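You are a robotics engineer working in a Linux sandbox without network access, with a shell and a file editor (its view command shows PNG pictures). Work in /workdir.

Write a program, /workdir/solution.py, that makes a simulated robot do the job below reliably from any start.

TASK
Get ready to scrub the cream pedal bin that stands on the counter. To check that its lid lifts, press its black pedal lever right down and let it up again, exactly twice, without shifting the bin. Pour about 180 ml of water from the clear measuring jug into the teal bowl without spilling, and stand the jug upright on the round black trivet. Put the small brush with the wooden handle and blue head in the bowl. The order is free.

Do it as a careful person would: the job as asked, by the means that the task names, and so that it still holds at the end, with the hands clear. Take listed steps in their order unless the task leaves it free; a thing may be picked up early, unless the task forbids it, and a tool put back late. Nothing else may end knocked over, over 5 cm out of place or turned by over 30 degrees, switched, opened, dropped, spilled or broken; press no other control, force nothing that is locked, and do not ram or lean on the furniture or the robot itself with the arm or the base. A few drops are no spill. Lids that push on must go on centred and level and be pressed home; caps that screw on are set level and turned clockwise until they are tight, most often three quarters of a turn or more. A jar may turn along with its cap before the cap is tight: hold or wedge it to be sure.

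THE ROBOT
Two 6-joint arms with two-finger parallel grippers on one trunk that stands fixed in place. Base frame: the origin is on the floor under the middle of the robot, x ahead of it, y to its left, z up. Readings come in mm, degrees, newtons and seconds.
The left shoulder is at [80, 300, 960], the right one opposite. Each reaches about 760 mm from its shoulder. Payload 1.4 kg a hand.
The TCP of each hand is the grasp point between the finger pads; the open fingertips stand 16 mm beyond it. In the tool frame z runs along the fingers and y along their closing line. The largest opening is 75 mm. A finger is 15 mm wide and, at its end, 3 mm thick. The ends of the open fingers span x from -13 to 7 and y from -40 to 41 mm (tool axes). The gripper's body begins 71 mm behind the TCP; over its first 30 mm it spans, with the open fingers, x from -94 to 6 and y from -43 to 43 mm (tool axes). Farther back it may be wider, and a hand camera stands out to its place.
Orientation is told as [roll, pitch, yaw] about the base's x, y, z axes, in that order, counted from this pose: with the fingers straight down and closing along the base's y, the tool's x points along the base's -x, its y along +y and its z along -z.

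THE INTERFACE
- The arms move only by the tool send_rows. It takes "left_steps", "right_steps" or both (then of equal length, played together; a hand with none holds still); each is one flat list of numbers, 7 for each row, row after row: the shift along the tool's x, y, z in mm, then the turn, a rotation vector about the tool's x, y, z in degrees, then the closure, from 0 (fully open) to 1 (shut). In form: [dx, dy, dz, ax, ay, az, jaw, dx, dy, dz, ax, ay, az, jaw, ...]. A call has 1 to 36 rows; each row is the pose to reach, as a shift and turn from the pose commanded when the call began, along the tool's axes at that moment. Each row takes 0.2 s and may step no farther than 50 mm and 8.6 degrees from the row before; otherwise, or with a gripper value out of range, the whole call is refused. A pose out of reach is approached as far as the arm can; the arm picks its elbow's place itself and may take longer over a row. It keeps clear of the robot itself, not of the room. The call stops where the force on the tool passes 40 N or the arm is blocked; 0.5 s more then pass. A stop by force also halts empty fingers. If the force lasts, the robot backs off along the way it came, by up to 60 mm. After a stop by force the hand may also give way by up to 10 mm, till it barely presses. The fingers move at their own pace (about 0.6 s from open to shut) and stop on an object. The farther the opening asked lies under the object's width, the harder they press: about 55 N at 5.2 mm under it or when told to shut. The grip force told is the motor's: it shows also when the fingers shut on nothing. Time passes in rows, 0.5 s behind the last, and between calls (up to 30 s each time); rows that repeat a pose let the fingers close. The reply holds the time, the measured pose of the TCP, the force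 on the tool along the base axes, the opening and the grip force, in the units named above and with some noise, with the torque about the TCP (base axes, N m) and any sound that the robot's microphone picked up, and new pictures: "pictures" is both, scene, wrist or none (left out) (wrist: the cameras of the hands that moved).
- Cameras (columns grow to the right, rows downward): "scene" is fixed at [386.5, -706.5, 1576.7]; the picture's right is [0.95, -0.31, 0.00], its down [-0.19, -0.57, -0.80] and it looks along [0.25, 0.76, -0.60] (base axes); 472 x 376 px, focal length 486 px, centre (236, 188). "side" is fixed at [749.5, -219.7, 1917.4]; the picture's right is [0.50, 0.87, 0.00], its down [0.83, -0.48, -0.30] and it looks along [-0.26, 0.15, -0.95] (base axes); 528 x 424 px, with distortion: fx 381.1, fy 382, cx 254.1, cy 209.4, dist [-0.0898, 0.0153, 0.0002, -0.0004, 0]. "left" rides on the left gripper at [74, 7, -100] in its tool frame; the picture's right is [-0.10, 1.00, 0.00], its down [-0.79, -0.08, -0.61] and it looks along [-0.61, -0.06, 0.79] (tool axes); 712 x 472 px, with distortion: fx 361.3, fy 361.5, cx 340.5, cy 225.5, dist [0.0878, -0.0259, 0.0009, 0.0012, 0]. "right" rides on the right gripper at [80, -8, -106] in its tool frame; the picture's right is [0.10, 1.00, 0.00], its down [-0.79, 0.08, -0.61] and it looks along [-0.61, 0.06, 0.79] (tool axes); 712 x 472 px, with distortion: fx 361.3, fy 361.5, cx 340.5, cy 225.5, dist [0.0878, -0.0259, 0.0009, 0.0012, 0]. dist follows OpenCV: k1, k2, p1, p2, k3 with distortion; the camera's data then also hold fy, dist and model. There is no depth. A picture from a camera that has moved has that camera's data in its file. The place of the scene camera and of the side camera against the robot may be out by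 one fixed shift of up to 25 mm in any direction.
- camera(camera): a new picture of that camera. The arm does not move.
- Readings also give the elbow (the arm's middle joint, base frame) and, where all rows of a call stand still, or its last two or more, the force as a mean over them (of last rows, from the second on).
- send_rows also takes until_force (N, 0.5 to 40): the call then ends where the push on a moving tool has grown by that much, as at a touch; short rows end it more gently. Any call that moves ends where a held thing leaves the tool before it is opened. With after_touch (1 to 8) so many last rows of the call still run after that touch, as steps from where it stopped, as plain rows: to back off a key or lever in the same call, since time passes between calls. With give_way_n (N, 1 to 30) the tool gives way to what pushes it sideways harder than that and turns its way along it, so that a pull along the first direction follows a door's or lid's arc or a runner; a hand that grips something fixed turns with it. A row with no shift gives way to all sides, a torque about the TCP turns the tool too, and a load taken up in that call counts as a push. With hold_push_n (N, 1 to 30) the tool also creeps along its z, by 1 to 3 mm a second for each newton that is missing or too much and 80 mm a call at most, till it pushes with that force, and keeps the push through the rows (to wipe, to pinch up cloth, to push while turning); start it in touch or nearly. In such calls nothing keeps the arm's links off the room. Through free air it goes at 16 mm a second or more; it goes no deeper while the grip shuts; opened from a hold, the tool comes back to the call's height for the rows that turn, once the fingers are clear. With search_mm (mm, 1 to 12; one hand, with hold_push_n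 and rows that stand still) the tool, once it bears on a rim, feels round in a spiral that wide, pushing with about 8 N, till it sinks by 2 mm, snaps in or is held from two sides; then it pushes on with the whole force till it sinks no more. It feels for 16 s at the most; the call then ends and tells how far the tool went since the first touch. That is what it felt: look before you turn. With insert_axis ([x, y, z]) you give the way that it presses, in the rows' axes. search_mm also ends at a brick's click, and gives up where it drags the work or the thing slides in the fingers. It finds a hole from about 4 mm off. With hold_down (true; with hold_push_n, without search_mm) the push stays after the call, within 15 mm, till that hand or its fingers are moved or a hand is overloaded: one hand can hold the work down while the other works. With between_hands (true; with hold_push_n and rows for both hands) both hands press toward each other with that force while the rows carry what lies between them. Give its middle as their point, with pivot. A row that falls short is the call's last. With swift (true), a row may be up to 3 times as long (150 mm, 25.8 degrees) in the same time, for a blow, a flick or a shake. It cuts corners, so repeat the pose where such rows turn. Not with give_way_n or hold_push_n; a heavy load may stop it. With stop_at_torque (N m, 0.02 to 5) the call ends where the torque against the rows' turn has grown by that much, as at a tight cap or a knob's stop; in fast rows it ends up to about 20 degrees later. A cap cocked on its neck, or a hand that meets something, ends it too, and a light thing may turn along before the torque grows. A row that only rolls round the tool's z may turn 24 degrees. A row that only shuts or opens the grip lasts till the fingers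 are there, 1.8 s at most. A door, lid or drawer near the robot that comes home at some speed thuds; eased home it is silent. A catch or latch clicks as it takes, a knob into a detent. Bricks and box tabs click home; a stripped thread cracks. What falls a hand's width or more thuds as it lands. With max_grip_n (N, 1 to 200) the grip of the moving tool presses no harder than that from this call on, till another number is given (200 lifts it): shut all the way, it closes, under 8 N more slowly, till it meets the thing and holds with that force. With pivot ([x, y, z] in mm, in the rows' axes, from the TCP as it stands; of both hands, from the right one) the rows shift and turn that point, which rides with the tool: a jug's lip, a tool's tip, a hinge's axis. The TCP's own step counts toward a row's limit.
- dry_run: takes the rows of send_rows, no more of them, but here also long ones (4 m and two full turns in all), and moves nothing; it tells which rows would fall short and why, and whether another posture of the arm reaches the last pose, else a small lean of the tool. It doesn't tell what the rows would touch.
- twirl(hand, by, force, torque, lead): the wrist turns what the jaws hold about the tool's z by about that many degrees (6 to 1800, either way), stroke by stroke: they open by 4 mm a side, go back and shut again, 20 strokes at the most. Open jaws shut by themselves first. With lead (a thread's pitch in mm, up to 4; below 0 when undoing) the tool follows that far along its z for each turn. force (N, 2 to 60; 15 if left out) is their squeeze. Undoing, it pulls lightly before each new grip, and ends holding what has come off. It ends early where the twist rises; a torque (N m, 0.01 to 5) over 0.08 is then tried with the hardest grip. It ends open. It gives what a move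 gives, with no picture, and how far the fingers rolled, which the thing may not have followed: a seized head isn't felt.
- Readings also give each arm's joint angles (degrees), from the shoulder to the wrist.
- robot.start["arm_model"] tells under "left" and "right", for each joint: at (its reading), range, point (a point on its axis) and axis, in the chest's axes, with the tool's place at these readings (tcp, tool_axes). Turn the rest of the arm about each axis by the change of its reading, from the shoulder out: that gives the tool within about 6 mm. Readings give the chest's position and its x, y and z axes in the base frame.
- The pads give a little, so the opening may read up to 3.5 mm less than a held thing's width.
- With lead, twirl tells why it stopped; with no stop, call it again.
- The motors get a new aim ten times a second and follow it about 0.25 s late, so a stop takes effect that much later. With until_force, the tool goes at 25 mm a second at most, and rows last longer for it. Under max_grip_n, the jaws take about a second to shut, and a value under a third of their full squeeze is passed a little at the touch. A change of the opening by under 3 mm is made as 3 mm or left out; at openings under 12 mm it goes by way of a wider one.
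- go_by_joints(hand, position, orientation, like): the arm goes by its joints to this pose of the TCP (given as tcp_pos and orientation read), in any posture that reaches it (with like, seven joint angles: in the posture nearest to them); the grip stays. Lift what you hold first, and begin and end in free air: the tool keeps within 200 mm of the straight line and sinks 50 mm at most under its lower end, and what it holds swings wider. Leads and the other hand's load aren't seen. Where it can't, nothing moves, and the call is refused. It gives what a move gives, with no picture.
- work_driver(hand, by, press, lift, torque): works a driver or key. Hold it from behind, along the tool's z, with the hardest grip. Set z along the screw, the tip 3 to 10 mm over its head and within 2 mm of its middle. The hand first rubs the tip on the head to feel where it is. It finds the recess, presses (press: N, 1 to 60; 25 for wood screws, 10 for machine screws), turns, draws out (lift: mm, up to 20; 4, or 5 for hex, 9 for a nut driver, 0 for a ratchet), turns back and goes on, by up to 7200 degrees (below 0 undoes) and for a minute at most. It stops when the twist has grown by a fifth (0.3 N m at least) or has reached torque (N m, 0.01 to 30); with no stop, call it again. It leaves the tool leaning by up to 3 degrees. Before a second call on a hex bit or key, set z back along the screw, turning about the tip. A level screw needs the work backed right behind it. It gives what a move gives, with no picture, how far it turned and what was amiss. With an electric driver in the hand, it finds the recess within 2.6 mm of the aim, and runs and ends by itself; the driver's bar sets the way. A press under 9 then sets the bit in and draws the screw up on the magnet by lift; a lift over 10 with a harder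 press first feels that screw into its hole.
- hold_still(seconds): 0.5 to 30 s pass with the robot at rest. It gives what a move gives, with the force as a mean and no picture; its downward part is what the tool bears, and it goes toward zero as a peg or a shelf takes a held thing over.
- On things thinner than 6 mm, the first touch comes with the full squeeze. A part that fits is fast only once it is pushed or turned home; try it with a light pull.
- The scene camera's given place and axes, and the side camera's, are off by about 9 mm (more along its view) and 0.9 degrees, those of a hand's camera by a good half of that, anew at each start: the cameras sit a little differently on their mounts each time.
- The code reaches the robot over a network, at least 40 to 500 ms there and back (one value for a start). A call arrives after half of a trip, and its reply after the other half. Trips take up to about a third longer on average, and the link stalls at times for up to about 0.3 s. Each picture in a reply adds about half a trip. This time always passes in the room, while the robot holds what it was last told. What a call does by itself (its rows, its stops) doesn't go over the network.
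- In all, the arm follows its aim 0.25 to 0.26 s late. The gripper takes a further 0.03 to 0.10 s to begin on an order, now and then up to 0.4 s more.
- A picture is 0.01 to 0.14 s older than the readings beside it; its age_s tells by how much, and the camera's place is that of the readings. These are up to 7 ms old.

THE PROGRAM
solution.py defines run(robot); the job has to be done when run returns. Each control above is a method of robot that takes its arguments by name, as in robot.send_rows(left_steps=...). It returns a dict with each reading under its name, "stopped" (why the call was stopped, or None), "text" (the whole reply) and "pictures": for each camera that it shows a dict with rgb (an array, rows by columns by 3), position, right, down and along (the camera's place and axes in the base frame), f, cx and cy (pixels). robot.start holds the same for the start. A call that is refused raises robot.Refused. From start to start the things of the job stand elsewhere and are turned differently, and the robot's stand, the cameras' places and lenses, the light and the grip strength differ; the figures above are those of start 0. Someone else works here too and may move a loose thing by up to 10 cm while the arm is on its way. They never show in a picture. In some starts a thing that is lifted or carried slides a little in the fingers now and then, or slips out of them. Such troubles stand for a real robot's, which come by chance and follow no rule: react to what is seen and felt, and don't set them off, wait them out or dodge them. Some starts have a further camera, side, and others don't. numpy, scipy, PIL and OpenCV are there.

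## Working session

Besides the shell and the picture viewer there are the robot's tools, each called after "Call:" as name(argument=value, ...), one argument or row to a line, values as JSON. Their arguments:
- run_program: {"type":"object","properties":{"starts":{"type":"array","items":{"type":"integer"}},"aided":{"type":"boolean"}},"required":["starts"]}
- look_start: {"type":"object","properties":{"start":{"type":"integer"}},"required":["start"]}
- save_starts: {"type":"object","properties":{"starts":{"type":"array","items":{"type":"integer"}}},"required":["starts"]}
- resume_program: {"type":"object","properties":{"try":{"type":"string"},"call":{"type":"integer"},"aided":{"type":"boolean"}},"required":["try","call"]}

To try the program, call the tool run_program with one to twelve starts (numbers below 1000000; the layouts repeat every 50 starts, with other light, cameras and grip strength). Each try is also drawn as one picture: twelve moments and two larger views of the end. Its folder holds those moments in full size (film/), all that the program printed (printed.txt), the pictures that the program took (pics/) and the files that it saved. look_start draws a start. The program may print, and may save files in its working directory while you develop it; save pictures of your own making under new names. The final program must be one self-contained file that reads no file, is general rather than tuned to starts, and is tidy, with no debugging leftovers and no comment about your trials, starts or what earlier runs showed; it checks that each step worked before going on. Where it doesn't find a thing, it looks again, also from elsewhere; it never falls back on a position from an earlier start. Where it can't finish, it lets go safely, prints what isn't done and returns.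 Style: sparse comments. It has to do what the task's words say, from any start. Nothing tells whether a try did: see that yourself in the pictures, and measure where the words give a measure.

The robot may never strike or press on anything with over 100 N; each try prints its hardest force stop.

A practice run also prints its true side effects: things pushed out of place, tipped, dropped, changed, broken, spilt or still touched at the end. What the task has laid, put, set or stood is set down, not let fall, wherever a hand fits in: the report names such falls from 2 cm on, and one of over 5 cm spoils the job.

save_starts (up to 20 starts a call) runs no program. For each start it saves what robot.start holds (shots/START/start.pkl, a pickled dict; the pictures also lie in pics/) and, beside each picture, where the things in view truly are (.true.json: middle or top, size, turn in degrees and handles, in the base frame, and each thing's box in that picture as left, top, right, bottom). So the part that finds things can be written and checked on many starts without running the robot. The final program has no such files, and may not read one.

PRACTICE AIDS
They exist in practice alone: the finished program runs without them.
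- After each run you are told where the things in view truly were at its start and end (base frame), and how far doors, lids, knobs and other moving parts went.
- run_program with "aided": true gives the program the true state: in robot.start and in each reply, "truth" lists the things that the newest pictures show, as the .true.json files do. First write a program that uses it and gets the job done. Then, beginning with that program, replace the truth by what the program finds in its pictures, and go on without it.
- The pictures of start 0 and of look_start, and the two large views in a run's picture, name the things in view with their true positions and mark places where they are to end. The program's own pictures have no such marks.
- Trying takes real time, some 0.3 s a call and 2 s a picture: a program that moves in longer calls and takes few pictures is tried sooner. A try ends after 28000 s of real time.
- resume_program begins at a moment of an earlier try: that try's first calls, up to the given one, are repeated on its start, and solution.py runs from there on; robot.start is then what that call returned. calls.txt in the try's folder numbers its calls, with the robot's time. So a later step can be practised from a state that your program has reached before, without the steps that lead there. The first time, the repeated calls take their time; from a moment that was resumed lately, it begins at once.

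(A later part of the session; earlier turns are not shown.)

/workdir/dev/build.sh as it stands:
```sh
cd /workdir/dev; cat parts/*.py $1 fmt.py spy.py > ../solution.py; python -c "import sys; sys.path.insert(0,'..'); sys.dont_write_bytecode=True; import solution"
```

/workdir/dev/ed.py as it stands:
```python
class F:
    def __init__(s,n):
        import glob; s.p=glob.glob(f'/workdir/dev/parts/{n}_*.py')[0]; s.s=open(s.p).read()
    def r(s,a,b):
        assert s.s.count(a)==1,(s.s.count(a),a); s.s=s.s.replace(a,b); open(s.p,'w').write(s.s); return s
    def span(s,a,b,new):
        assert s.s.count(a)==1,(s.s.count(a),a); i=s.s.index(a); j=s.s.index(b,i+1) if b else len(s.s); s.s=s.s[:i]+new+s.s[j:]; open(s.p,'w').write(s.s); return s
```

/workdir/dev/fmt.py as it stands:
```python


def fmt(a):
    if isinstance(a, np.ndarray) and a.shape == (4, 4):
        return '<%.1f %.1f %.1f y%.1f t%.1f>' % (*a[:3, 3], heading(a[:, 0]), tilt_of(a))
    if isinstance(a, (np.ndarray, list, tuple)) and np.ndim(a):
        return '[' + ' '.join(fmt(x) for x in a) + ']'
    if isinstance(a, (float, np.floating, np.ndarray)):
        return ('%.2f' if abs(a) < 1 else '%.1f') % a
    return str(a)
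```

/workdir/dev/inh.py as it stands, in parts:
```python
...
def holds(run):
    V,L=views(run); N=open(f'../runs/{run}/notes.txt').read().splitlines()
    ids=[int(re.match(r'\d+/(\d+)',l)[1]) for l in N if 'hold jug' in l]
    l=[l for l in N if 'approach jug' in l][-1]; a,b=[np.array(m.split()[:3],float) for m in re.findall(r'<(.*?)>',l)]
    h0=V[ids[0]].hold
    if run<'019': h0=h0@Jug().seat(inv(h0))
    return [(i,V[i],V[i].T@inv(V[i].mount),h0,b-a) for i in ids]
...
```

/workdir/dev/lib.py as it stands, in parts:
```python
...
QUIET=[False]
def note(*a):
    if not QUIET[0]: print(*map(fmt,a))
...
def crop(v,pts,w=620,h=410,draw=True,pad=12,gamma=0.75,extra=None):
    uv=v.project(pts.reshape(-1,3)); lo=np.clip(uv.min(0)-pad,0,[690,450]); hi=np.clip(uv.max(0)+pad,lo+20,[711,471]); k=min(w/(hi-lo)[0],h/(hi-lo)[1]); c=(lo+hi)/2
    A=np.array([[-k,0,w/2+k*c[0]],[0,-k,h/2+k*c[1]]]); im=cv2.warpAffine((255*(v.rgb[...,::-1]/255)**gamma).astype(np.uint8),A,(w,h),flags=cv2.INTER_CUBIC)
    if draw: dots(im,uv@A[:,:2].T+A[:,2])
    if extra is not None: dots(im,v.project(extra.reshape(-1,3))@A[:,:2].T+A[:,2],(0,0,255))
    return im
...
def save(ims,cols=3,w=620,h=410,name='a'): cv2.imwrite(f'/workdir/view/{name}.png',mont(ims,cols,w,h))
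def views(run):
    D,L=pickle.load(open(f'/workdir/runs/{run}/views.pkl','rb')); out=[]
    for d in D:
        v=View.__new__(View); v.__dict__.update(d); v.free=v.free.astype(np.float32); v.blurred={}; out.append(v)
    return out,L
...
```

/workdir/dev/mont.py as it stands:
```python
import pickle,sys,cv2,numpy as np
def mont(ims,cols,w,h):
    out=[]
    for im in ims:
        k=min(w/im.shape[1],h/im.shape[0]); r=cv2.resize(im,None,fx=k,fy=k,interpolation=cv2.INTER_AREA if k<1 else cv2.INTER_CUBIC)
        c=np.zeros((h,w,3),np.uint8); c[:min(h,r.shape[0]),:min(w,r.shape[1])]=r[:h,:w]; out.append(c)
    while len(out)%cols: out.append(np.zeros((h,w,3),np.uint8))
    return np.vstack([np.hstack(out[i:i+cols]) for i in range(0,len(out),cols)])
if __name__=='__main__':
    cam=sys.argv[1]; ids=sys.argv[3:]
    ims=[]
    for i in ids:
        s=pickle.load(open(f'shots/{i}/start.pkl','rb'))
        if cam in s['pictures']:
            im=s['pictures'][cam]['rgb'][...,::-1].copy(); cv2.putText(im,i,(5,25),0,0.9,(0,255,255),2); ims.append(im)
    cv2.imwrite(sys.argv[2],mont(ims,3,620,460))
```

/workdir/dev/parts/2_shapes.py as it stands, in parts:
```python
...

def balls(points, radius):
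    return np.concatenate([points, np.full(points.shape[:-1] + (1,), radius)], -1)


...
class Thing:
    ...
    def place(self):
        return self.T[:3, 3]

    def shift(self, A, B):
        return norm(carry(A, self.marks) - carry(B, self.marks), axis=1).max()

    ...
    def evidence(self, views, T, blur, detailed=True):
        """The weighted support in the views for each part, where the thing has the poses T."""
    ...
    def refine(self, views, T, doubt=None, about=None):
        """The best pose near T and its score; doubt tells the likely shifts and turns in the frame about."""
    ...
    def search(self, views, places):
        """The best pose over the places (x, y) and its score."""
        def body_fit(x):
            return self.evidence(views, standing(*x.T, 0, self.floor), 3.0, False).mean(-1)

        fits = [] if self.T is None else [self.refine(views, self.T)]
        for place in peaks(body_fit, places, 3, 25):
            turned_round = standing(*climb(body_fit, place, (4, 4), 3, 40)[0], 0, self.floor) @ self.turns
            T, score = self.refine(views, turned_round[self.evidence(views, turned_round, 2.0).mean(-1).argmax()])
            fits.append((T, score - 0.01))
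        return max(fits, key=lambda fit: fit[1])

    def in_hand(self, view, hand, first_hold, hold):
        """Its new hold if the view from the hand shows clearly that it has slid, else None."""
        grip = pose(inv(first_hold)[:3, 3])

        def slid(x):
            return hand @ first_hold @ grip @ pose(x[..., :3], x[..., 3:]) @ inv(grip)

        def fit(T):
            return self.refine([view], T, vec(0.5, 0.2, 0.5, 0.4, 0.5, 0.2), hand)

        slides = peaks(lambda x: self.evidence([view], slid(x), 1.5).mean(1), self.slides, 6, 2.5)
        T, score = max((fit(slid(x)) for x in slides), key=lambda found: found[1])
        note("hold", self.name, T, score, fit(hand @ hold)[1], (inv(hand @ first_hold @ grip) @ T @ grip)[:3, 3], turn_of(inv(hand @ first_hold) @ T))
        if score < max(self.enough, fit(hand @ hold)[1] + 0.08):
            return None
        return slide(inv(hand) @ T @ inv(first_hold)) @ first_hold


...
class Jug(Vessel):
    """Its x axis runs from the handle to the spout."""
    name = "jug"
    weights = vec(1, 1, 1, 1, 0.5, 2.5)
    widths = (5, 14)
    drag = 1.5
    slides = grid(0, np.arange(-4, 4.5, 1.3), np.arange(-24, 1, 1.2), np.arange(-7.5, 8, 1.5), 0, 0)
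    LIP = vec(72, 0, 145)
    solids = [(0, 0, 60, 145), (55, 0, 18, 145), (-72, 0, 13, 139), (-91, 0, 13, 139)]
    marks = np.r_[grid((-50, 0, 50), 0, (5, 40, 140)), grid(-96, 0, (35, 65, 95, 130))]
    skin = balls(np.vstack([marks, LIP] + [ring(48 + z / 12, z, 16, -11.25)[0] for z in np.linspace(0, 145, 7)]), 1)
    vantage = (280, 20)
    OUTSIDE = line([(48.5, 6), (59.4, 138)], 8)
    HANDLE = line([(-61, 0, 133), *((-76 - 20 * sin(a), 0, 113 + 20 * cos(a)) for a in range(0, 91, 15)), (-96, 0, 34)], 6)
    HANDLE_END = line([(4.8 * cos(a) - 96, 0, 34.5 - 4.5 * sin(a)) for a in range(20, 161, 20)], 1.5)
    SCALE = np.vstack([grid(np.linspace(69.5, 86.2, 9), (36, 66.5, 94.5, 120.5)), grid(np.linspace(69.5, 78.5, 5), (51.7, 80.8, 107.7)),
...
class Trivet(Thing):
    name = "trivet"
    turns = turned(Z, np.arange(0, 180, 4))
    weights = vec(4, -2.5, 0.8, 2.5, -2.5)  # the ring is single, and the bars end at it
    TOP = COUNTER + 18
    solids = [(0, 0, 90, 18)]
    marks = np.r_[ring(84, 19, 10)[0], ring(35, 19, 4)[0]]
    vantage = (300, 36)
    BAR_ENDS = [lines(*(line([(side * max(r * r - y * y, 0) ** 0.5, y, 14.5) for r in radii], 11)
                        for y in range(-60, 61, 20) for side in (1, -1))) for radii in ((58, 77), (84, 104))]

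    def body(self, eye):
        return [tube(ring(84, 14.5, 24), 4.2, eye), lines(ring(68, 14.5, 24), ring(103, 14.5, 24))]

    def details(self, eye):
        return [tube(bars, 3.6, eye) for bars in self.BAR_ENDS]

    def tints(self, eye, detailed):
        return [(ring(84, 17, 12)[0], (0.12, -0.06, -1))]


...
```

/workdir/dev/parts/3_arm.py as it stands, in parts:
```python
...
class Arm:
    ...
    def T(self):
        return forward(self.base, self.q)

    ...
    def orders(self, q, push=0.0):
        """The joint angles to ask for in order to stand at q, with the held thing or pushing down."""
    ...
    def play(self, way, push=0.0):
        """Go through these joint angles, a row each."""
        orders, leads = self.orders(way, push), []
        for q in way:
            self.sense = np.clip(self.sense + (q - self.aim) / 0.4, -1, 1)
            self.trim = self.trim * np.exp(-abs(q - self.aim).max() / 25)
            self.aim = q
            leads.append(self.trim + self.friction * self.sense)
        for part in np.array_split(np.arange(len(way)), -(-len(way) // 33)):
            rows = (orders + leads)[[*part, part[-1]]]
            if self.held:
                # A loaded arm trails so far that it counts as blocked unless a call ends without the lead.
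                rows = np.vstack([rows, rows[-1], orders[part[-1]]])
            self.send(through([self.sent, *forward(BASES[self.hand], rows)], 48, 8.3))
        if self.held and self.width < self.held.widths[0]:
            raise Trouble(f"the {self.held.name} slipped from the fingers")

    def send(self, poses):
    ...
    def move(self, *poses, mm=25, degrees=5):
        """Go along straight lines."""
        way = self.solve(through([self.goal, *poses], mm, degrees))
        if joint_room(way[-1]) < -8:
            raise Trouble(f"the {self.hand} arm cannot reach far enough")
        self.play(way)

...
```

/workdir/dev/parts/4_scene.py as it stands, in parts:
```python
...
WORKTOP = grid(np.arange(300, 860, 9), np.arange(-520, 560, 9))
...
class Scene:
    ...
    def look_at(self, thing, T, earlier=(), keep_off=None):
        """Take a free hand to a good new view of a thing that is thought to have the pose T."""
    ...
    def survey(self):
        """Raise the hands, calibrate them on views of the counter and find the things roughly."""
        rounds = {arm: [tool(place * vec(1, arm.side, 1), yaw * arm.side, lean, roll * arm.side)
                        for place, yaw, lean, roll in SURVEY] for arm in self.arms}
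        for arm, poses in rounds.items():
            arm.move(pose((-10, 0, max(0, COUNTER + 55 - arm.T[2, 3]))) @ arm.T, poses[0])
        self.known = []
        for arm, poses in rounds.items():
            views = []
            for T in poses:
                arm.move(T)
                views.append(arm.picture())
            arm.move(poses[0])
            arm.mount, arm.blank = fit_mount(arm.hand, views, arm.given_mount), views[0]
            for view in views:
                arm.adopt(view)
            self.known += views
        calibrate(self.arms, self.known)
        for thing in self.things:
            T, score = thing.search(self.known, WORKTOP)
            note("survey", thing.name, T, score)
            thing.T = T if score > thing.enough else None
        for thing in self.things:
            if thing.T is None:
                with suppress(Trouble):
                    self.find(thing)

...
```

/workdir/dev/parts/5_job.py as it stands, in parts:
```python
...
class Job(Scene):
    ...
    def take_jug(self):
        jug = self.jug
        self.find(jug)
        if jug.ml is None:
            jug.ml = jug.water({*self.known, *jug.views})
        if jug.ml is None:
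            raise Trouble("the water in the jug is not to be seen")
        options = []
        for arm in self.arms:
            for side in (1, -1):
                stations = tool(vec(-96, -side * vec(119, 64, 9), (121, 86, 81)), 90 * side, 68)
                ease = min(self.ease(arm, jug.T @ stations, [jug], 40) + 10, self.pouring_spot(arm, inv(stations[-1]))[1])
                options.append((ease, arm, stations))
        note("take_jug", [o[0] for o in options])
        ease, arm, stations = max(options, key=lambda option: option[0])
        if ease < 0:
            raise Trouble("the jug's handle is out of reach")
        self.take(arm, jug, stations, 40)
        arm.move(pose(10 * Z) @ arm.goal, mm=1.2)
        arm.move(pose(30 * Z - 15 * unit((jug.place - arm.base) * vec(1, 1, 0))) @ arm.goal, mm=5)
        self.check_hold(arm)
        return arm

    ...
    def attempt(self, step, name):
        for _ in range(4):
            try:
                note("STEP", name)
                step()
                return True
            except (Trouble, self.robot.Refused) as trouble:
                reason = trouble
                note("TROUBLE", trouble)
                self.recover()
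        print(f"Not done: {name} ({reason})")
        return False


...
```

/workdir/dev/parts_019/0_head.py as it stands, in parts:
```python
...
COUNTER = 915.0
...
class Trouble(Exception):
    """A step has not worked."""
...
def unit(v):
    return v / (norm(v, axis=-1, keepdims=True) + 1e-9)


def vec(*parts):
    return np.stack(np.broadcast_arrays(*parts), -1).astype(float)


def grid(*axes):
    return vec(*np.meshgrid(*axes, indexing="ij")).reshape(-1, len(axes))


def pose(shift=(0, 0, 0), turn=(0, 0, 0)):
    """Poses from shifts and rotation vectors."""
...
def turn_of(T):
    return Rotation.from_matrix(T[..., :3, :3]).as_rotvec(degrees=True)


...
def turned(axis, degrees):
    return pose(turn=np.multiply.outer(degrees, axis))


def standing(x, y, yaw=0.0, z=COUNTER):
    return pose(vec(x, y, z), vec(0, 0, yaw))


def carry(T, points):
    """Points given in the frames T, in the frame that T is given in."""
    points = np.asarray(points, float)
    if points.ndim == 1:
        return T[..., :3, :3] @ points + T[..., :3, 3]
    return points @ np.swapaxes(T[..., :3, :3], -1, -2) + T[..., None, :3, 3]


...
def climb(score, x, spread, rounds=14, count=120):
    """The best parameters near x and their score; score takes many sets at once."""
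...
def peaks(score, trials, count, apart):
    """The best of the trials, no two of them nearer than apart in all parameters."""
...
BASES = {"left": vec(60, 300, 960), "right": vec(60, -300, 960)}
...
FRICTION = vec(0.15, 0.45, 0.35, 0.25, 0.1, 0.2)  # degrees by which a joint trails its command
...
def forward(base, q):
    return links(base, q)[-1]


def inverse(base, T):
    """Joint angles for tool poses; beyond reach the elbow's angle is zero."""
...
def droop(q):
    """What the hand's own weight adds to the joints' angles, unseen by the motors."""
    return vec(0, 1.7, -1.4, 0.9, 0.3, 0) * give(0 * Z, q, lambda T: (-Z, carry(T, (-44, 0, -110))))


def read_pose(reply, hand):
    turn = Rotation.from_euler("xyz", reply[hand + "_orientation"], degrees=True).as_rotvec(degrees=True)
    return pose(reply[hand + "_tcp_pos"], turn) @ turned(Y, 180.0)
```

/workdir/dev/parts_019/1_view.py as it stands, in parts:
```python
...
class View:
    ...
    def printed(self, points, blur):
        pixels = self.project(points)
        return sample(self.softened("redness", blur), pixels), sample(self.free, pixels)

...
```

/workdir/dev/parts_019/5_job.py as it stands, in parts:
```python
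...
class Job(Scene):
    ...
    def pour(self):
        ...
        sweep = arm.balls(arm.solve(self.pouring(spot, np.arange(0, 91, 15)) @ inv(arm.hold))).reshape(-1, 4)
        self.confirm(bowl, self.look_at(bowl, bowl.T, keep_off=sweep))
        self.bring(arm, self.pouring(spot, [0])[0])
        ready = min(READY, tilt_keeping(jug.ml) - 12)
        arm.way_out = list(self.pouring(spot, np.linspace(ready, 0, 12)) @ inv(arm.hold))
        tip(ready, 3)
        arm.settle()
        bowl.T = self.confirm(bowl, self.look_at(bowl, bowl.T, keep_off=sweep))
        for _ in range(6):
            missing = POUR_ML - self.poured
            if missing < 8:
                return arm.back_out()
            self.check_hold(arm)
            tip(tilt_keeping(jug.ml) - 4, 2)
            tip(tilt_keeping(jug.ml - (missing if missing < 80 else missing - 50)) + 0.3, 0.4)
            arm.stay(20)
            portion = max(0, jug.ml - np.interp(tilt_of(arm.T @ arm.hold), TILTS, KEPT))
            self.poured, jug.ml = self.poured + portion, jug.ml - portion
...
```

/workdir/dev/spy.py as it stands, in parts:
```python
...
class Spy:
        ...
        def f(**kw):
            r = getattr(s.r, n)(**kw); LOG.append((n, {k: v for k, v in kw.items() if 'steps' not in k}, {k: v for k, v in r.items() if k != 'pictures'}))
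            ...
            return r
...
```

```bash
cd /workdir; cat > dev/s.sh <<'E'
# short summary of runs
for r in "$@"; do echo "== $r"; grep -E "TROUBLE|STOPPED|SLID|SOUND|REFUSED|water |tilt jug <|gripped|put |in bowl|cpu" /workdir/runs/$r/notes.txt | sed -E 's/tilt jug <[^>]* (t[0-9.]*)> <[^>]* (t[0-9.]*)>/tilt \1 \2/; s/(put [a-z]*) <[^>]*>/\1/; s/in bowl brush <[^>]*>/inbowl/' | cut -c1-130; cat /workdir/runs/$r/printed.txt; 
python - <<P
import re
d={}
for l in open('/workdir/runs/$r/notes.txt'):
    m=re.match(r'\S+ (survey|find|confirm|hold) (\w+) <.*?> (\S+)',l)
    if m: d.setdefault(m[2],[]).append(m[1][0]+m[3][1:])
print('; '.join(k+' '+' '.join(v) for k,v in d.items()))
P
done
E
sh dev/s.sh 020_start26 020_start55 020_start102 020_start29
```

```text
== 020_start26
53/17 water jug 300.0 42.1 0.30 0.15 12.0 
65/19 gripped jug 9.7 <-94.8 9.6 76.5 y88.1 t112.3> TRUE<730 -48 916 y90 t1>
66/19 STOPPED stopped in row 12 (right hand): the arm was blocked; the commanded pose is now the measured one 
67/19 TROUBLE stopped in row 12 (right hand): the arm was blocked; the commanded pose is now the measured one 
76/22 STOPPED stopped in row 11 (right hand): the arm was blocked; the commanded pose is now the measured one 
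77/22 TROUBLE stopped in row 11 (right hand): the arm was blocked; the commanded pose is now the measured one 
88/26 STOPPED stopped in row 4 (right hand): the arm was blocked; the commanded pose is now the measured one 
89/26 TROUBLE stopped in row 4 (right hand): the arm was blocked; the commanded pose is now the measured one 
107/33 tilt t69.6 t69.6 155.3 144.7 TRUE<657 2 1062 y-70 t70>
110/34 tilt t71.4 t71.5 178.2 121.8 TRUE<655 4 1064 y-71 t72>
126/39 put jug <537.7 -168.8 942.9 y110.3 t1.7> TRUE<546 -168 936 y111 t3>
134/42 water jug 114.0 17.5 0.34 0.13 2.1 
138/44 water bowl 197.9 30.7 0.52 0.17 1.2 
158/50 gripped brush 16.0 <-140.2 -0.8 17.5 y179.8 t134.4> TRUE<624 52 916 y1 t0>
180/53 put brush <644.4 117.9 949.9 y-20.0 t19.2> TRUE<656 121 951 y-19 t19>
188/56 inbowl 0.40 [0.24 0.35 0.50 0.53] [44.6 -15.4 26.2] TRUE<656 122 950 y-19 t18>
190/56 cpu 63 time 426.6 
bin s.34 f.42 c.38 c.42; bowl s.37 f.40 f.40 c.38 f.40 c.39 f.40 c.39 c.39 c.40 f.39 f.40 c.36; trivet s.41 f.41; brush s.39 f.41 c.43 c.41 h.34 h.35; jug s.42 f.43 c.35 c.41 h.31 h.33 h.30 h.32 h.31 f.42
== 020_start55
69/25 water jug 295.9 41.6 0.34 0.15 11.2 
84/27 gripped jug 9.6 <-94.9 -9.6 81.0 y-87.9 t112.2> TRUE<738 -284 916 y-83 t1>
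105/33 tilt t69.3 t69.9 145.9 150.0 TRUE<534 104 1057 y134 t69>
108/34 tilt t72.0 t72.4 182.0 113.9 TRUE<535 102 1059 y133 t72>
115/36 SLID 
123/39 put jug <562.4 -191.0 933.9 y-29.8 t0.5> TRUE<561 -195 934 y-32 t1>
131/42 water jug 116.9 17.9 0.32 0.15 2.1 
135/44 water bowl 185.7 29.7 0.51 0.19 1.2 
160/50 gripped brush 16.1 <-143.7 1.1 14.7 y-180.0 t124.2> TRUE<624 -48 916 y0 t0>
170/53 put brush <649.0 15.8 947.1 y-30.1 t19.3> TRUE<651 18 946 y-30 t20>
178/56 inbowl 0.39 [0.24 0.35 0.50 0.47] [39.8 -22.6 20.2] TRUE<651 18 945 y-30 t21>
180/56 cpu 65 time 424.5 
bin s.38 f.41 c.38 c.41; bowl s.37 f.37 c.37 c.30 c.20 f.38 f.37 c.38; trivet s.42 f.44; brush s.38 f.44 c.41 c.36 h.30 h.31; jug s.21 f.23 f.24 f.21 f.27 f.30 c.28 c.31 h.35 h.33 h.39 h.35 h.38 f.37
== 020_start102
55/17 water jug 229.4 33.2 0.29 0.16 11.7 
67/19 gripped jug 9.7 <-94.3 7.6 82.5 y88.3 t111.8> TRUE<630 -148 916 y91 t1>
85/25 tilt t75.3 t75.6 152.4 77.0 TRUE<600 -52 1068 y-58 t76>
88/26 tilt t78.4 t78.5 181.0 48.4 TRUE<598 -50 1073 y-62 t79>
102/31 put jug <436.8 -264.4 934.2 y130.1 t0.4> TRUE<441 -259 934 y128 t0>
110/34 water jug 58.8 10.0 0.21 0.12 2.1 
114/36 water bowl 184.5 29.6 0.57 0.15 1.2 
136/42 gripped brush 16.1 <-139.7 0.1 17.4 y-179.8 t139.4> TRUE<524 -48 916 y0 t0>
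146/45 put brush <551.0 10.5 947.8 y-30.1 t19.1> TRUE<552 17 948 y-29 t19>
154/48 inbowl 0.39 [0.25 0.33 0.47 0.51] [39.5 -24.8 22.3] TRUE<552 17 946 y-29 t20>
156/48 cpu 61 time 343.9 
bin s.35 f.37 c.35 c.38; bowl s.37 f.38 c.37 c.37 c.37 f.37 f.36 c.34; trivet s.41 f.44; brush s.37 f.43 c.42 c.41 h.32 h.32; jug s.41 f.42 c.35 c.41 h.27 h.29 h.31 h.30 h.30 f.29
== 020_start29
52/17 water jug 265.6 37.9 0.31 0.17 11.2 
66/19 gripped jug 9.7 <-95.2 8.9 80.7 y88.2 t112.0> TRUE<752 -164 916 y90 t0>
86/25 tilt t72.3 t72.2 155.9 109.7 TRUE<669 -76 1062 y-77 t73>
89/26 tilt t74.5 t74.4 180.0 85.6 TRUE<669 -74 1067 y-79 t75>
95/28 SLID 
106/31 put jug <565.1 -282.0 935.7 y109.9 t0.5> TRUE<568 -285 934 y110 t0>
114/34 water jug 83.1 13.3 0.37 0.14 2.1 
118/36 water bowl 186.9 29.8 0.52 0.15 1.2 
142/42 gripped brush 16.1 <-143.5 0.3 16.1 y179.9 t129.8> TRUE<624 -48 916 y0 t0>
154/45 put brush <641.5 18.0 947.8 y-30.0 t18.9> TRUE<653 19 947 y-29 t19>
162/48 inbowl 0.40 [0.20 0.34 0.53 0.52] [40.0 -22.1 19.8] TRUE<651 18 946 y-30 t20>
164/48 cpu 53 time 333.0 
bin s.37 f.36 c.36 c.39; bowl s.37 f.34 c.38 c.39 c.39 f.39 f.36 c.36; trivet s.41 f.42; brush s.38 f.43 c.40 c.39 h.31 h.30; jug s.42 f.43 c.37 c.42 h.31 h.33 h.31 h.38 h.39 f.41
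```

View /workdir/runs/020_start26/film.png

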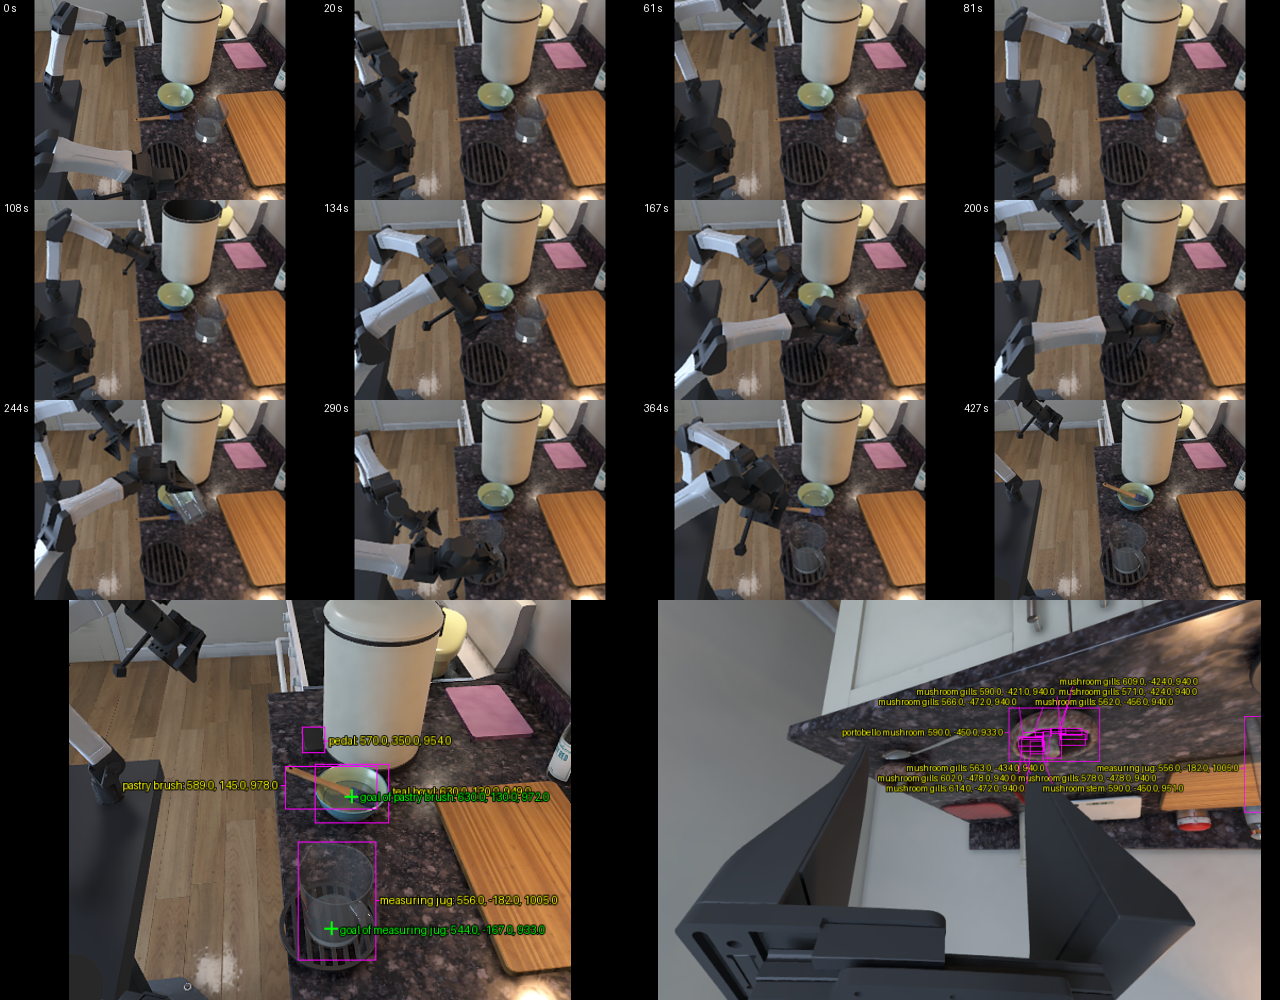

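```bash
cd /workdir/dev; cat > t34.py <<'E'
from lib import *
class A(Arm):
    def __init__(s): pass
for run,ml,last,drag in (('020_start26',300,106,0),('020_start29',265,84,0),('019_start17',256,97,1),('019_start24',295,78,1),('019_start26',298,97,1)):
    V,L=views(run); print(run); prev=None
    for i,(n,k,r) in enumerate(L[:last]):
        if r.get('stopped'): print(i+1,'STOP',r['stopped'][:18])
        if k.get('held')=='jug' and n=='send_rows':
            a=A(); a.base=k['base']; a.held=Jug(); a.held.ml=ml; a.hold=k['hold']; a.rest=913; h=k['hand']
            m=inverse(BASES[h],read_pose(r,h)); a.offset=k['q']-m-droop(m)
            o=a.orders(k['aim'])+drag*(k['trim']+FRICTION*k['sense']); S=forward(BASES[h],o); d=inv(read_pose(r,h))@S
            if norm(d[:3,3])>(45 if not drag else 60): print('%d: %.1f %.1f'%(i+1,norm(d[:3,3]),norm(turn_of(d))),fmt(o-m),'moved %.0f'%(0 if prev is None else norm(prev-r[h+'_tcp_pos'])),'dt %.1f'%(r['t']-[x[2]['t'] for x in L[:i] if 't' in x[2]][-1]))
            prev=np.array(r[h+'_tcp_pos'])
E
python t34.py
```

```text
020_start26
66 STOP stopped in row 12 
76 STOP stopped in row 11 
79: 51.4 8.4 [-0.08 -2.0 -1.2 -4.9 1.2 2.1] moved 31 dt 2.0
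86: 61.3 9.7 [-0.04 -2.7 -0.95 -5.7 1.2 2.1] moved 27 dt 2.8
88 STOP stopped in row 4 (
91: 51.7 8.6 [-0.06 -1.9 -1.2 -5.2 1.2 2.0] moved 27 dt 2.0
98: 59.7 9.4 [-0.05 -2.9 -0.61 -5.6 1.1 2.2] moved 29 dt 2.7
100: 55.8 9.1 [-0.04 -2.5 -0.62 -5.7 0.93 2.3] moved 4 dt 2.7
102: 51.0 9.2 [0.01 -1.6 -1.9 -5.6 -0.65 0.08] moved 121 dt 6.1
020_start29
67: 54.3 9.1 [0.01 -2.1 -0.74 -5.9 0.54 1.9] moved 0 dt 3.0
68: 64.0 9.7 [-0.11 -3.1 -0.91 -5.4 0.71 1.8] moved 22 dt 2.6
72: 57.7 9.4 [-0.10 -1.9 -1.8 -5.3 0.84 2.0] moved 8 dt 2.1
73: 50.8 7.6 [0.08 -2.1 -1.2 -4.4 1.2 2.0] moved 43 dt 2.4
75: 50.6 7.7 [-0.04 -2.0 -1.4 -4.4 1.2 2.4] moved 1 dt 2.2
76: 49.5 7.6 [-0.05 -1.9 -1.4 -4.5 1.1 2.2] moved 1 dt 1.4
77: 47.7 7.4 [0.03 -1.8 -1.3 -4.4 1.1 2.2] moved 2 dt 1.4
79: 54.8 9.0 [0.04 -2.0 -1.7 -5.2 -0.38 0.00] moved 123 dt 5.8
81: 52.6 8.4 [0.20 -1.9 -1.9 -4.6 -0.36 0.09] moved 3 dt 2.3
82: 52.1 8.7 [0.13 -2.0 -1.5 -5.1 -0.50 0.23] moved 1 dt 1.4
019_start17
67: 60.7 9.3 [-0.28 -2.7 -1.8 -4.3 0.81 1.5] moved 27 dt 2.4
71: 63.1 9.7 [-0.27 -2.9 -1.8 -4.4 0.98 1.6] moved 4 dt 2.6
72: 67.3 10.3 [-0.22 -3.1 -2.1 -4.6 0.88 1.8] moved 1 dt 1.2
73: 68.5 10.7 [-0.10 -3.2 -1.8 -5.1 0.63 1.9] moved 3 dt 1.3
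78: 62.1 9.9 [-0.05 -2.8 -1.1 -5.9 -0.31 -0.03] moved 99 dt 4.1
79 STOP stopped in row 2 (
94: 61.4 10.0 [0.13 -3.1 -0.52 -6.2 -0.43 0.26] moved 99 dt 4.2
95: 61.3 9.7 [0.11 -3.3 -0.34 -6.0 -0.49 0.18] moved 8 dt 1.3
96: 61.0 9.8 [0.11 -3.1 -0.58 -6.1 -0.60 0.11] moved 3 dt 1.2
019_start24
64: 63.8 9.8 [-0.09 -2.9 -1.8 -4.9 0.86 1.6] moved 29 dt 2.2
68: 65.5 10.3 [-0.26 -3.0 -1.7 -5.5 0.98 1.7] moved 3 dt 1.7
72: 63.5 9.9 [0.36 -2.8 -1.2 -5.9 -0.18 0.16] moved 93 dt 3.8
73: 66.5 10.2 [0.27 -3.1 -1.2 -5.9 -0.09 0.21] moved 3 dt 1.0
74: 67.0 10.4 [0.19 -3.1 -1.2 -6.1 0.12 0.38] moved 3 dt 1.1
77: 64.6 10.4 [0.23 -2.8 -1.0 -6.6 -0.53 -0.56] moved 37 dt 5.7
019_start26
68: 66.2 10.4 [-0.04 -3.2 -1.2 -5.3 0.20 1.7] moved 27 dt 2.4
72: 70.1 10.9 [-0.06 -3.5 -1.2 -5.4 0.52 1.9] moved 4 dt 2.2
73 STOP stopped in row 2 (
83 STOP stopped in row 8 (
```

```bash
cd /workdir; grep -E "survey jug|find jug|confirm bowl|look_at bowl|hold jug|calibrate" runs/020_start55/notes.txt | cut -c1-150; grep "hold jug" runs/020_start26/notes.txt runs/020_start29/notes.txt | cut -d: -f2 | cut -c1-140; cd dev; cat > t37.py <<'E'
from lib import *
V,L=views('020_start55'); j=Jug(); T=standing(738,-284,-83); ims=[]
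for i in (6,10,11,24):
    v=V[i]; ims.append(crop(v,carry(T,j.marks),640,430,draw=False,pad=40))
ims+=[V[30].rgb[...,::-1],V[32].rgb[...,::-1]]
save(ims,3,640,430)
E
python t37.py
```

```text
24/9 calibrate [-0.51 -0.06 -0.15 -1.4 0.45 0.88 -4.0 -1.0 1.8] [-0.45 -0.13 -0.07 1.5 0.88 -4.1 4.0 1.0 0.42] 2387 682 
24/9 survey jug <735.1 -284.3 914.5 y-2.9 t0.0> 0.21 TRUE<737 -283 915 y-83 t0>
28/11 find jug <770.1 -318.1 915.5 y-52.4 t0.0> 0.23 [0.12 0.02 0.30 0.06 0.07 0.87] TRUE<737 -283 915 y-83 t0>
32/13 find jug <734.9 -282.0 914.1 y-44.5 t0.0> 0.24 [0.22 0.08 0.49 -0.01 -0.10 0.84] TRUE<737 -283 915 y-83 t0>
36/15 find jug <737.6 -287.0 913.7 y-177.6 t0.0> 0.21 [0.21 0.19 0.43 -0.02 -0.02 0.57] TRUE<737 -283 915 y-83 t0>
40/17 find jug <737.1 -285.3 913.6 y-85.1 t0.0> 0.27 [0.34 0.22 0.56 0.16 -0.04 0.46] TRUE<737 -283 915 y-83 t0>
61/21 look_at bowl left 1.0 -30.0 28.0 1.1 17.0 
63/22 look_at bowl right 1.0 40.0 28.0 1.4 17.0 
69/25 find jug <736.9 -285.6 913.5 y-83.6 t0.0> 0.30 [0.33 0.19 0.52 0.12 0.01 0.61] TRUE<737 -283 915 y-83 t0>
87/28 hold jug <731.0 -283.3 936.7 y-82.7 t3.0> 0.35 0.32 [0.73 0.47 -1.6] [2.8 0.49 0.58] TRUE<724 -285 937 y-83 t3>
87/28 look_at bowl left 1.0 -60.0 21.0 1.7 17.0 
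89/29 confirm bowl <631.9 24.8 914.0 y0.0 t0.0> 0.37 2.0 [0.47 0.44 0.26 0.30] TRUE<630 30 949 y-90 t0>
93/30 hold jug <502.2 129.6 948.1 y-39.9 t1.4> 0.33 0.31 [0.65 -4.8 -4.1] [1.6 -0.06 0.09] TRUE<498 129 944 y-41 t1>
98/30 look_at bowl left 0.43 -60.0 21.0 1.7 17.0 
99/31 confirm bowl <631.6 23.5 914.0 y0.0 t0.0> 0.30 1.3 [0.39 0.37 0.15 0.31] TRUE<630 30 949 y-90 t0>
101/32 hold jug <495.3 144.5 995.7 y-41.4 t50.9> 0.39 0.36 [0.23 -1.2 -6.9] [4.5 0.20 -0.74] TRUE<524 109 1052 y137 t51>
101/32 look_at bowl left 0.36 -60.0 21.0 1.7 17.0 
102/33 confirm bowl <630.1 26.2 914.3 y0.0 t0.0> 0.20 2.3 [0.25 0.16 0.11 0.29] TRUE<630 30 949 y-90 t0>
115/36 hold jug <557.2 -195.2 948.1 y-30.4 t2.4> 0.35 0.20 [0.44 0.99 -21.1] [-2.6 0.03 -0.53] TRUE<559 -196 947 y-32 t4>
121/39 hold jug <559.2 -190.9 967.0 y-30.9 t1.0> 0.38 0.37 [0.43 2.4 -22.5] [-1.6 -0.13 -0.95] TRUE<557 -194 966 y-32 t1>
131/42 find jug <560.6 -196.5 933.0 y-31.9 t0.0> 0.37 [0.27 0.15 0.51 0.27 -0.03 1.0] TRUE<561 -196 933 y-32 t0>
131/42 look_at bowl left 1.0 -20.0 28.0 1.1 17.0 
133/43 look_at bowl left 1.0 -50.0 28.0 1.4 17.0 
135/44 look_at bowl left 1.0 -40.0 28.0 1.1 17.0 
137/45 look_at bowl right 1.0 40.0 28.0 1.4 17.0 
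168/53 confirm bowl <632.5 26.0 915.0 y0.0 t0.0> 0.38 1.5 [0.38 0.51 0.30 0.34] TRUE<630 30 949 y-90 t0>
87/26 hold jug <666.1 -45.5 947.7 y110.1 t0.4> 0.31 0.31 [-0.19 -1.2 0.31] [-0.46 -0.10 0.34] TRUE<676 -41 944 y109 t1>
99/30 hold jug <668.5 -47.1 949.5 y109.3 t0.8> 0.33 0.33 [-1.4 0.70 2.0] [-0.82 0.83 -0.55] TRUE<676 -42 946 y110 t1>
103/32 hold jug <667.1 -57.2 997.5 y111.6 t50.7> 0.30 0.30 [-0.30 -1.2 1.1] [-0.60 0.50 0.80] TRUE<660 -11 1053 y-69 t51>
116/36 hold jug <537.4 -168.1 961.6 y109.1 t3.6> 0.32 0.29 [0.37 0.15 -4.6] [-3.8 -0.43 -0.68] TRUE<541 -167 956 y110 t1>
123/39 hold jug <538.4 -167.1 964.1 y109.9 t4.7> 0.31 0.30 [0.73 -0.34 -5.9] [-4.4 -1.3 -0.29] TRUE<542 -168 958 y110 t2>
69/20 hold jug <728.9 -166.7 941.7 y91.5 t1.9> 0.31 0.31 [0.36 -0.33 -0.51] [0.54 -0.59 -1.3] TRUE<739 -168 940 y90 t2>
74/22 hold jug <681.7 -128.6 952.6 y107.5 t0.9> 0.33 0.33 [-0.06 0.64 1.6] [0.63 0.53 -2.3] TRUE<690 -130 950 y107 t1>
80/24 hold jug <681.6 -138.5 994.9 y110.0 t52.2> 0.31 0.31 [0.24 -0.78 -0.11] [0.86 0.10 -0.61] TRUE<677 -97 1049 y-73 t53>
95/28 hold jug <564.5 -281.3 959.4 y110.0 t0.8> 0.38 0.29 [0.69 -0.83 -4.5] [-0.99 0.38 0.09] TRUE<570 -284 956 y109 t0>
103/31 hold jug <564.4 -282.2 968.2 y109.4 t0.6> 0.39 0.39 [0.70 -0.41 -4.7] [-1.5 -0.10 -0.53] TRUE<569 -286 964 y109 t1>
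```

View /workdir/view/a.png

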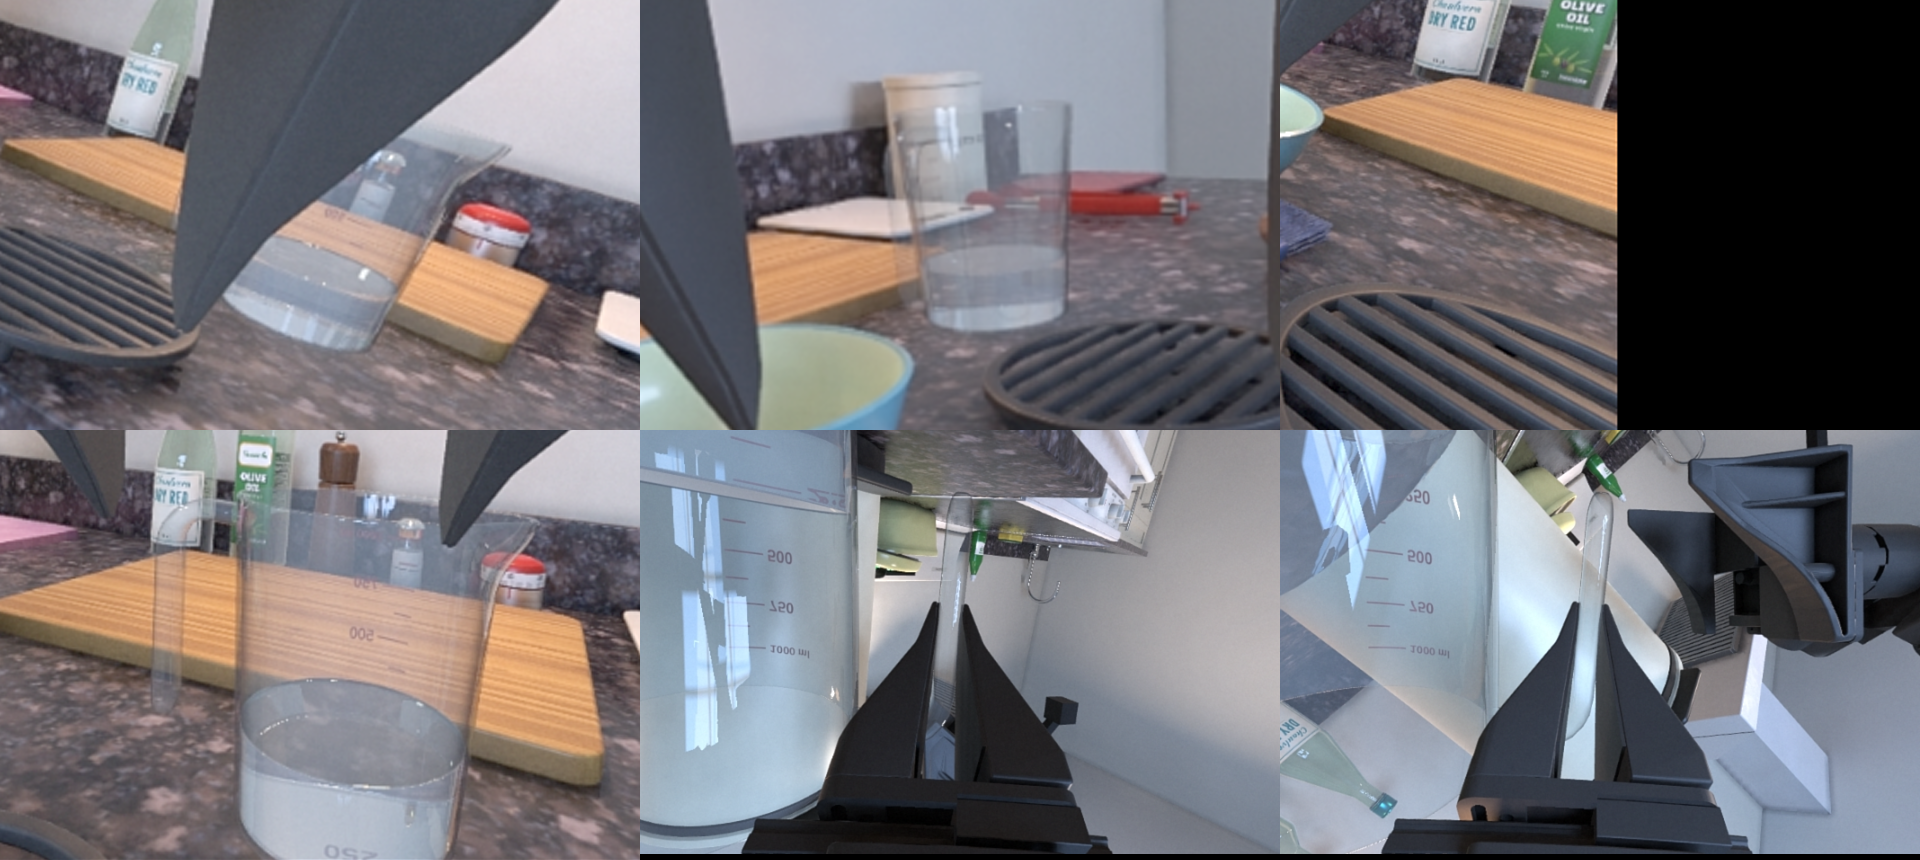

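```bash
cd /workdir/dev; cat > t38.py <<'E'
from lib import *
import re
QUIET[0]=True
C=dict(jug=Jug,bowl=Bowl,trivet=Trivet,brush=Brush,bin=Bin)
for run in sys.argv[1:]:
    V,L=views(run); out=[]; seen=set()
    for l in open(f'../runs/{run}/notes.txt'):
        m=re.match(r'\d+/(\d+) (find|confirm) (\w+) <(\S+) (\S+) (\S+) y(\S+) t\S+> (\S+)',l)
        if not m or int(m[1])<(18 if '55' in run else 0) or m[3]=='bin': continue
        key=(m[2],m[3])
        if key in seen and m[3]=='bowl': continue
        seen.add(key)
        i=int(m[1]); vs=V[i-1:i+1] if m[2]=='find' else [V[i]]; t=C[m[3]](); x,y,z,yaw=map(float,m.groups()[3:7]); T=standing(x,y,yaw,z); t.floor=915 if z<925 else 933
        d=norm(WORKTOP-(x,y),axis=1); F,s=t.search(vs,WORKTOP[(d>50)&(d<150)])
        o='%s-%s %s/%.2f(%.0f)'%(m[2][0],m[3],m[8][1:],s,t.shift(F,T) if m[3] in('jug','brush') else norm((F-T)[:3,3]))
        if m[3]=='jug' and m[2]=='find':
            R=T@turned(Z,np.arange(24,337,4)); o+=' yaw%.2f'%t.refine(vs,R[t.evidence(vs,R,2.).mean(1).argmax()])[1]
        out.append(o.replace('0.','.'))
    print(run,'; '.join(out))
E
(python t38.py 020_start55 019_start5 014_start8 020_start102 > /tmp/a.txt &  python t38.py 020_start26 020_start29 019_start17 019_start24 > /tmp/b.txt; wait); cat /tmp/a.txt /tmp/b.txt
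```

```text
020_start55 f-bowl .37/.36(0); f-jug .30/.17(267) yaw.23; c-jug .28/.23(147); c-jug .31/.20(183); c-bowl .37/.18(35); f-trivet .44/.24(101); f-jug .37/.11(127) yaw.36; f-brush .44/.18(152); c-brush .41/.20(305); c-brush .36/.23(353)
019_start5 f-bowl .59/.36(0); f-jug .35/.14(180) yaw.26; c-jug .33/.22(210); c-jug .36/.26(160); c-bowl .58/.32(8); f-trivet .40/.25(85); f-jug .32/.12(205) yaw.31; f-brush .69/.15(130); c-brush .61/.22(296); c-brush .57/.26(230)
014_start8 f-bowl .40/.18(35); f-jug .32/.14(100) yaw.24; c-jug .22/.20(176); c-jug .21/.24(203); c-jug .22/.25(131); c-bowl .37/.36(1); f-trivet .31/.22(80); c-trivet .24/.28(97); f-jug .30/.17(203) yaw.19; f-brush .42/.17(167); c-brush .43/.17(139); c-brush .41/.22(326); c-brush .40/.24(216)
020_start102 f-bowl .38/.10(48); f-jug .42/.17(272) yaw.23; c-jug .35/.29(263); c-jug .41/.19(137); c-bowl .37/.13(50); f-trivet .44/.25(77); f-jug .29/.18(193) yaw.18; f-brush .43/.18(165); c-brush .42/.14(266); c-brush .41/.22(428)
020_start26 f-bowl .40/.16(55); f-jug .43/.11(137) yaw.24; c-jug .35/.29(250); c-jug .41/.22(152); c-bowl .38/.36(5); f-trivet .41/.22(140); f-jug .42/.16(209) yaw.22; f-brush .41/.15(181); c-brush .43/.16(275); c-brush .41/.24(247)
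020_start29 f-bowl .34/.33(0); f-jug .43/.14(234) yaw.26; c-jug .37/.28(288); c-jug .42/.27(134); c-bowl .38/.38(1); f-trivet .42/.22(110); f-jug .41/.17(147) yaw.24; f-brush .43/.19(179); c-brush .40/.23(348); c-brush .39/.24(439)
019_start17 f-bowl .58/.34(0); f-jug .40/.12(93) yaw.19; c-jug .34/.17(228); c-jug .35/.20(152); c-bowl .61/.37(0); f-trivet .41/.25(58); f-jug .37/.11(203) yaw.20; f-brush .69/.13(258); c-brush .59/.22(402); c-brush .52/.27(491)
019_start24 f-bowl .60/.15(55); f-jug .46/.11(132) yaw.30; c-jug .35/.27(243); c-jug .43/.23(215); c-bowl .61/.16(40); f-trivet .45/.27(71); f-jug .35/.13(210) yaw.24; f-brush .65/.14(82); c-brush .67/.18(172); c-brush .64/.22(351)
```

```bash
cd /workdir/dev; cat > /tmp/e.py <<'E'
import sys; sys.path.insert(0,'/workdir/dev')
from ed import F
f=F(2)
f.span('''        fits = [] if self.T is None''','    def in_hand','''        def best_turned(T, blur):
            turned_round = T @ self.turns
            return self.refine(views, turned_round[self.evidence(views, turned_round, blur).mean(-1).argmax()])

        spots = [climb(body_fit, place, (4, 4), 3, 40)[0] for place in peaks(body_fit, places, 3, 25)]
        found = best_fit(best_turned(standing(*spot, 0, self.floor), 2.0) for spot in spots)
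        fits = [found, best_turned(found[0], 1.2)]
        return best_fit(fits if self.T is None else fits + [self.refine(views, self.T)])

''')
f.r('T, score = max((fit(slid(x)) for x in slides), key=lambda found: found[1])','T, score = best_fit(fit(slid(x)) for x in slides)')
f.r('''def balls(points, radius):''','''def best_fit(fits):
    return max(fits, key=lambda fit: fit[1])


def balls(points, radius):''')
f.r('''    drag = 1.5
''','''    drag = 1.5
    enough = 0.22
''').r('np.arange(-24, 1, 1.2)','np.arange(-27, 1, 1.2)')
f.r('''    TOP = COUNTER + 18
''','''    enough = 0.3
    TOP = COUNTER + 18
''')
f=F(3)
f.span('''        for part in np.array_split(np.arange(len(way))''','''            self.send(through''','''        for part in np.array_split(np.arange(len(way)), -(-len(way) // 30)):
            last = part[-1]
            rows = (orders + leads)[[*part, last]]
            if self.held:
                # A loaded arm trails so far that it counts as blocked, unless friction bears a share at the end.
                eased = orders[last] + 0.1 * (way[last] - self.offset - orders[last])
                rows = np.vstack([rows, *[rows[-1]] * 2, *[eased] * 3])
''')
f=F(4)
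f.span('''        for thing in self.things:
            T, score = thing.search(self.known''',None,'''        guesses = {}
        for thing in self.things:
            guesses[thing], score = thing.search(self.known, WORKTOP)
            note("survey", thing.name, guesses[thing], score)
            thing.T = guesses[thing] if score > 0.7 * thing.enough else None
            if score > thing.enough:
                del guesses[thing]
        for thing in guesses:
            with suppress(Trouble):
                self.find(thing)

    def find(self, thing):
        """Look where a thing is now: first where it was, then ever more widely and from elsewhere."""
        views, around = [], standing(600, 0) if thing.T is None else thing.T
        for attempt in range(5):
            aside = pose(self.random.normal(0, 45 * max(0, attempt - 1), 3) * vec(0.5, 1, 0))
            for _ in range(2):
                views.append(self.look_at(thing, aside @ around, views))
            near = norm(WORKTOP - around[:2, 3], axis=1) < (150 if attempt < 2 and thing.T is not None else 2000)
            T, score = thing.search(views[-4:], WORKTOP[near])
            note("find", thing.name, T, score, thing.evidence(views[-4:], T, 0.7))
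            if score > thing.enough:
                moved = norm((T - around)[:3, 3]) > 15
                thing.T, thing.views, around = T, views[-4:], T
                if not moved or attempt == 4:
                    return
        raise Trouble(f"the {thing.name} is not to be seen")

    def confirm(self, thing, view):
        """Check in a new view that a thing has stayed put; gives its pose by that view."""
        T, score = thing.refine([view], thing.T)
        note("confirm", thing.name, T, score, thing.shift(T, thing.T), thing.evidence([view], T, 0.7))
        if score < thing.enough:
            T, score = thing.search([view], WORKTOP[norm(WORKTOP - thing.place[:2], axis=1) < 130])
            note("confirm", thing.name, T, score, thing.shift(T, thing.T), "WIDE")
        if score > 0.5 * thing.enough and thing.shift(T, thing.T) < 18:
            return T
        if score > thing.enough:
            thing.T = T
        raise Trouble(f"the {thing.name} is no longer where it was")
''')
f.span('''        guesses = {}''','''            with suppress(Trouble):
                self.find(thing)''','''        doubtful = []
        for thing in self.things:
            T, score = thing.search(self.known, WORKTOP)
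            note("survey", thing.name, T, score)
            thing.T = T if score > 0.7 * thing.enough else None
            if score < thing.enough:
                doubtful.append(thing)
        for thing in doubtful:
''')
f=F(5)
f.r('''        arm.move(pose(10 * Z) @ arm.goal, mm=1.2)
        arm.move(pose(30 * Z - 15 * unit((jug.place - arm.base) * vec(1, 1, 0))) @ arm.goal, mm=5)
''','''        toward_robot = unit((arm.base - jug.place) * vec(1, 1, 0))
        arm.move(*pose([*grid(0, 0, np.linspace(1, 10, 9)), 40 * Z + 15 * toward_robot]) @ arm.goal, mm=5)
''')
f.r('''        for _ in range(4):
            try:''','''        for _ in range(6):
            try:''')
E
python /tmp/e.py; cat > t39.py <<'E'
from lib import *
for run in ('020_start55','019_start5','014_start8'):
    V,L=views(run); j=Jug(); t=time.time(); note(run,*j.search(V[:10],WORKTOP),time.time()-t)
V,L=views('020_start55')
for a,b in ((10,12),(10,14),(12,16)): note(*Jug().search(V[a:b],WORKTOP))
E
python t39.py; sh build.sh
```

```text
020_start55 <735.5 -284.4 914.2 y-2.8 t0.0> 0.22 4.8
019_start5 <737.9 -286.4 913.6 y-82.4 t0.0> 0.29 4.7
014_start8 <620.5 -189.4 914.7 y-91.4 t0.0> 0.29 4.7
<770.1 -318.1 915.5 y-52.4 t0.0> 0.24
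<736.2 -283.0 913.3 y-44.6 t0.0> 0.26
<738.2 -286.8 913.1 y-177.4 t0.0> 0.23
```

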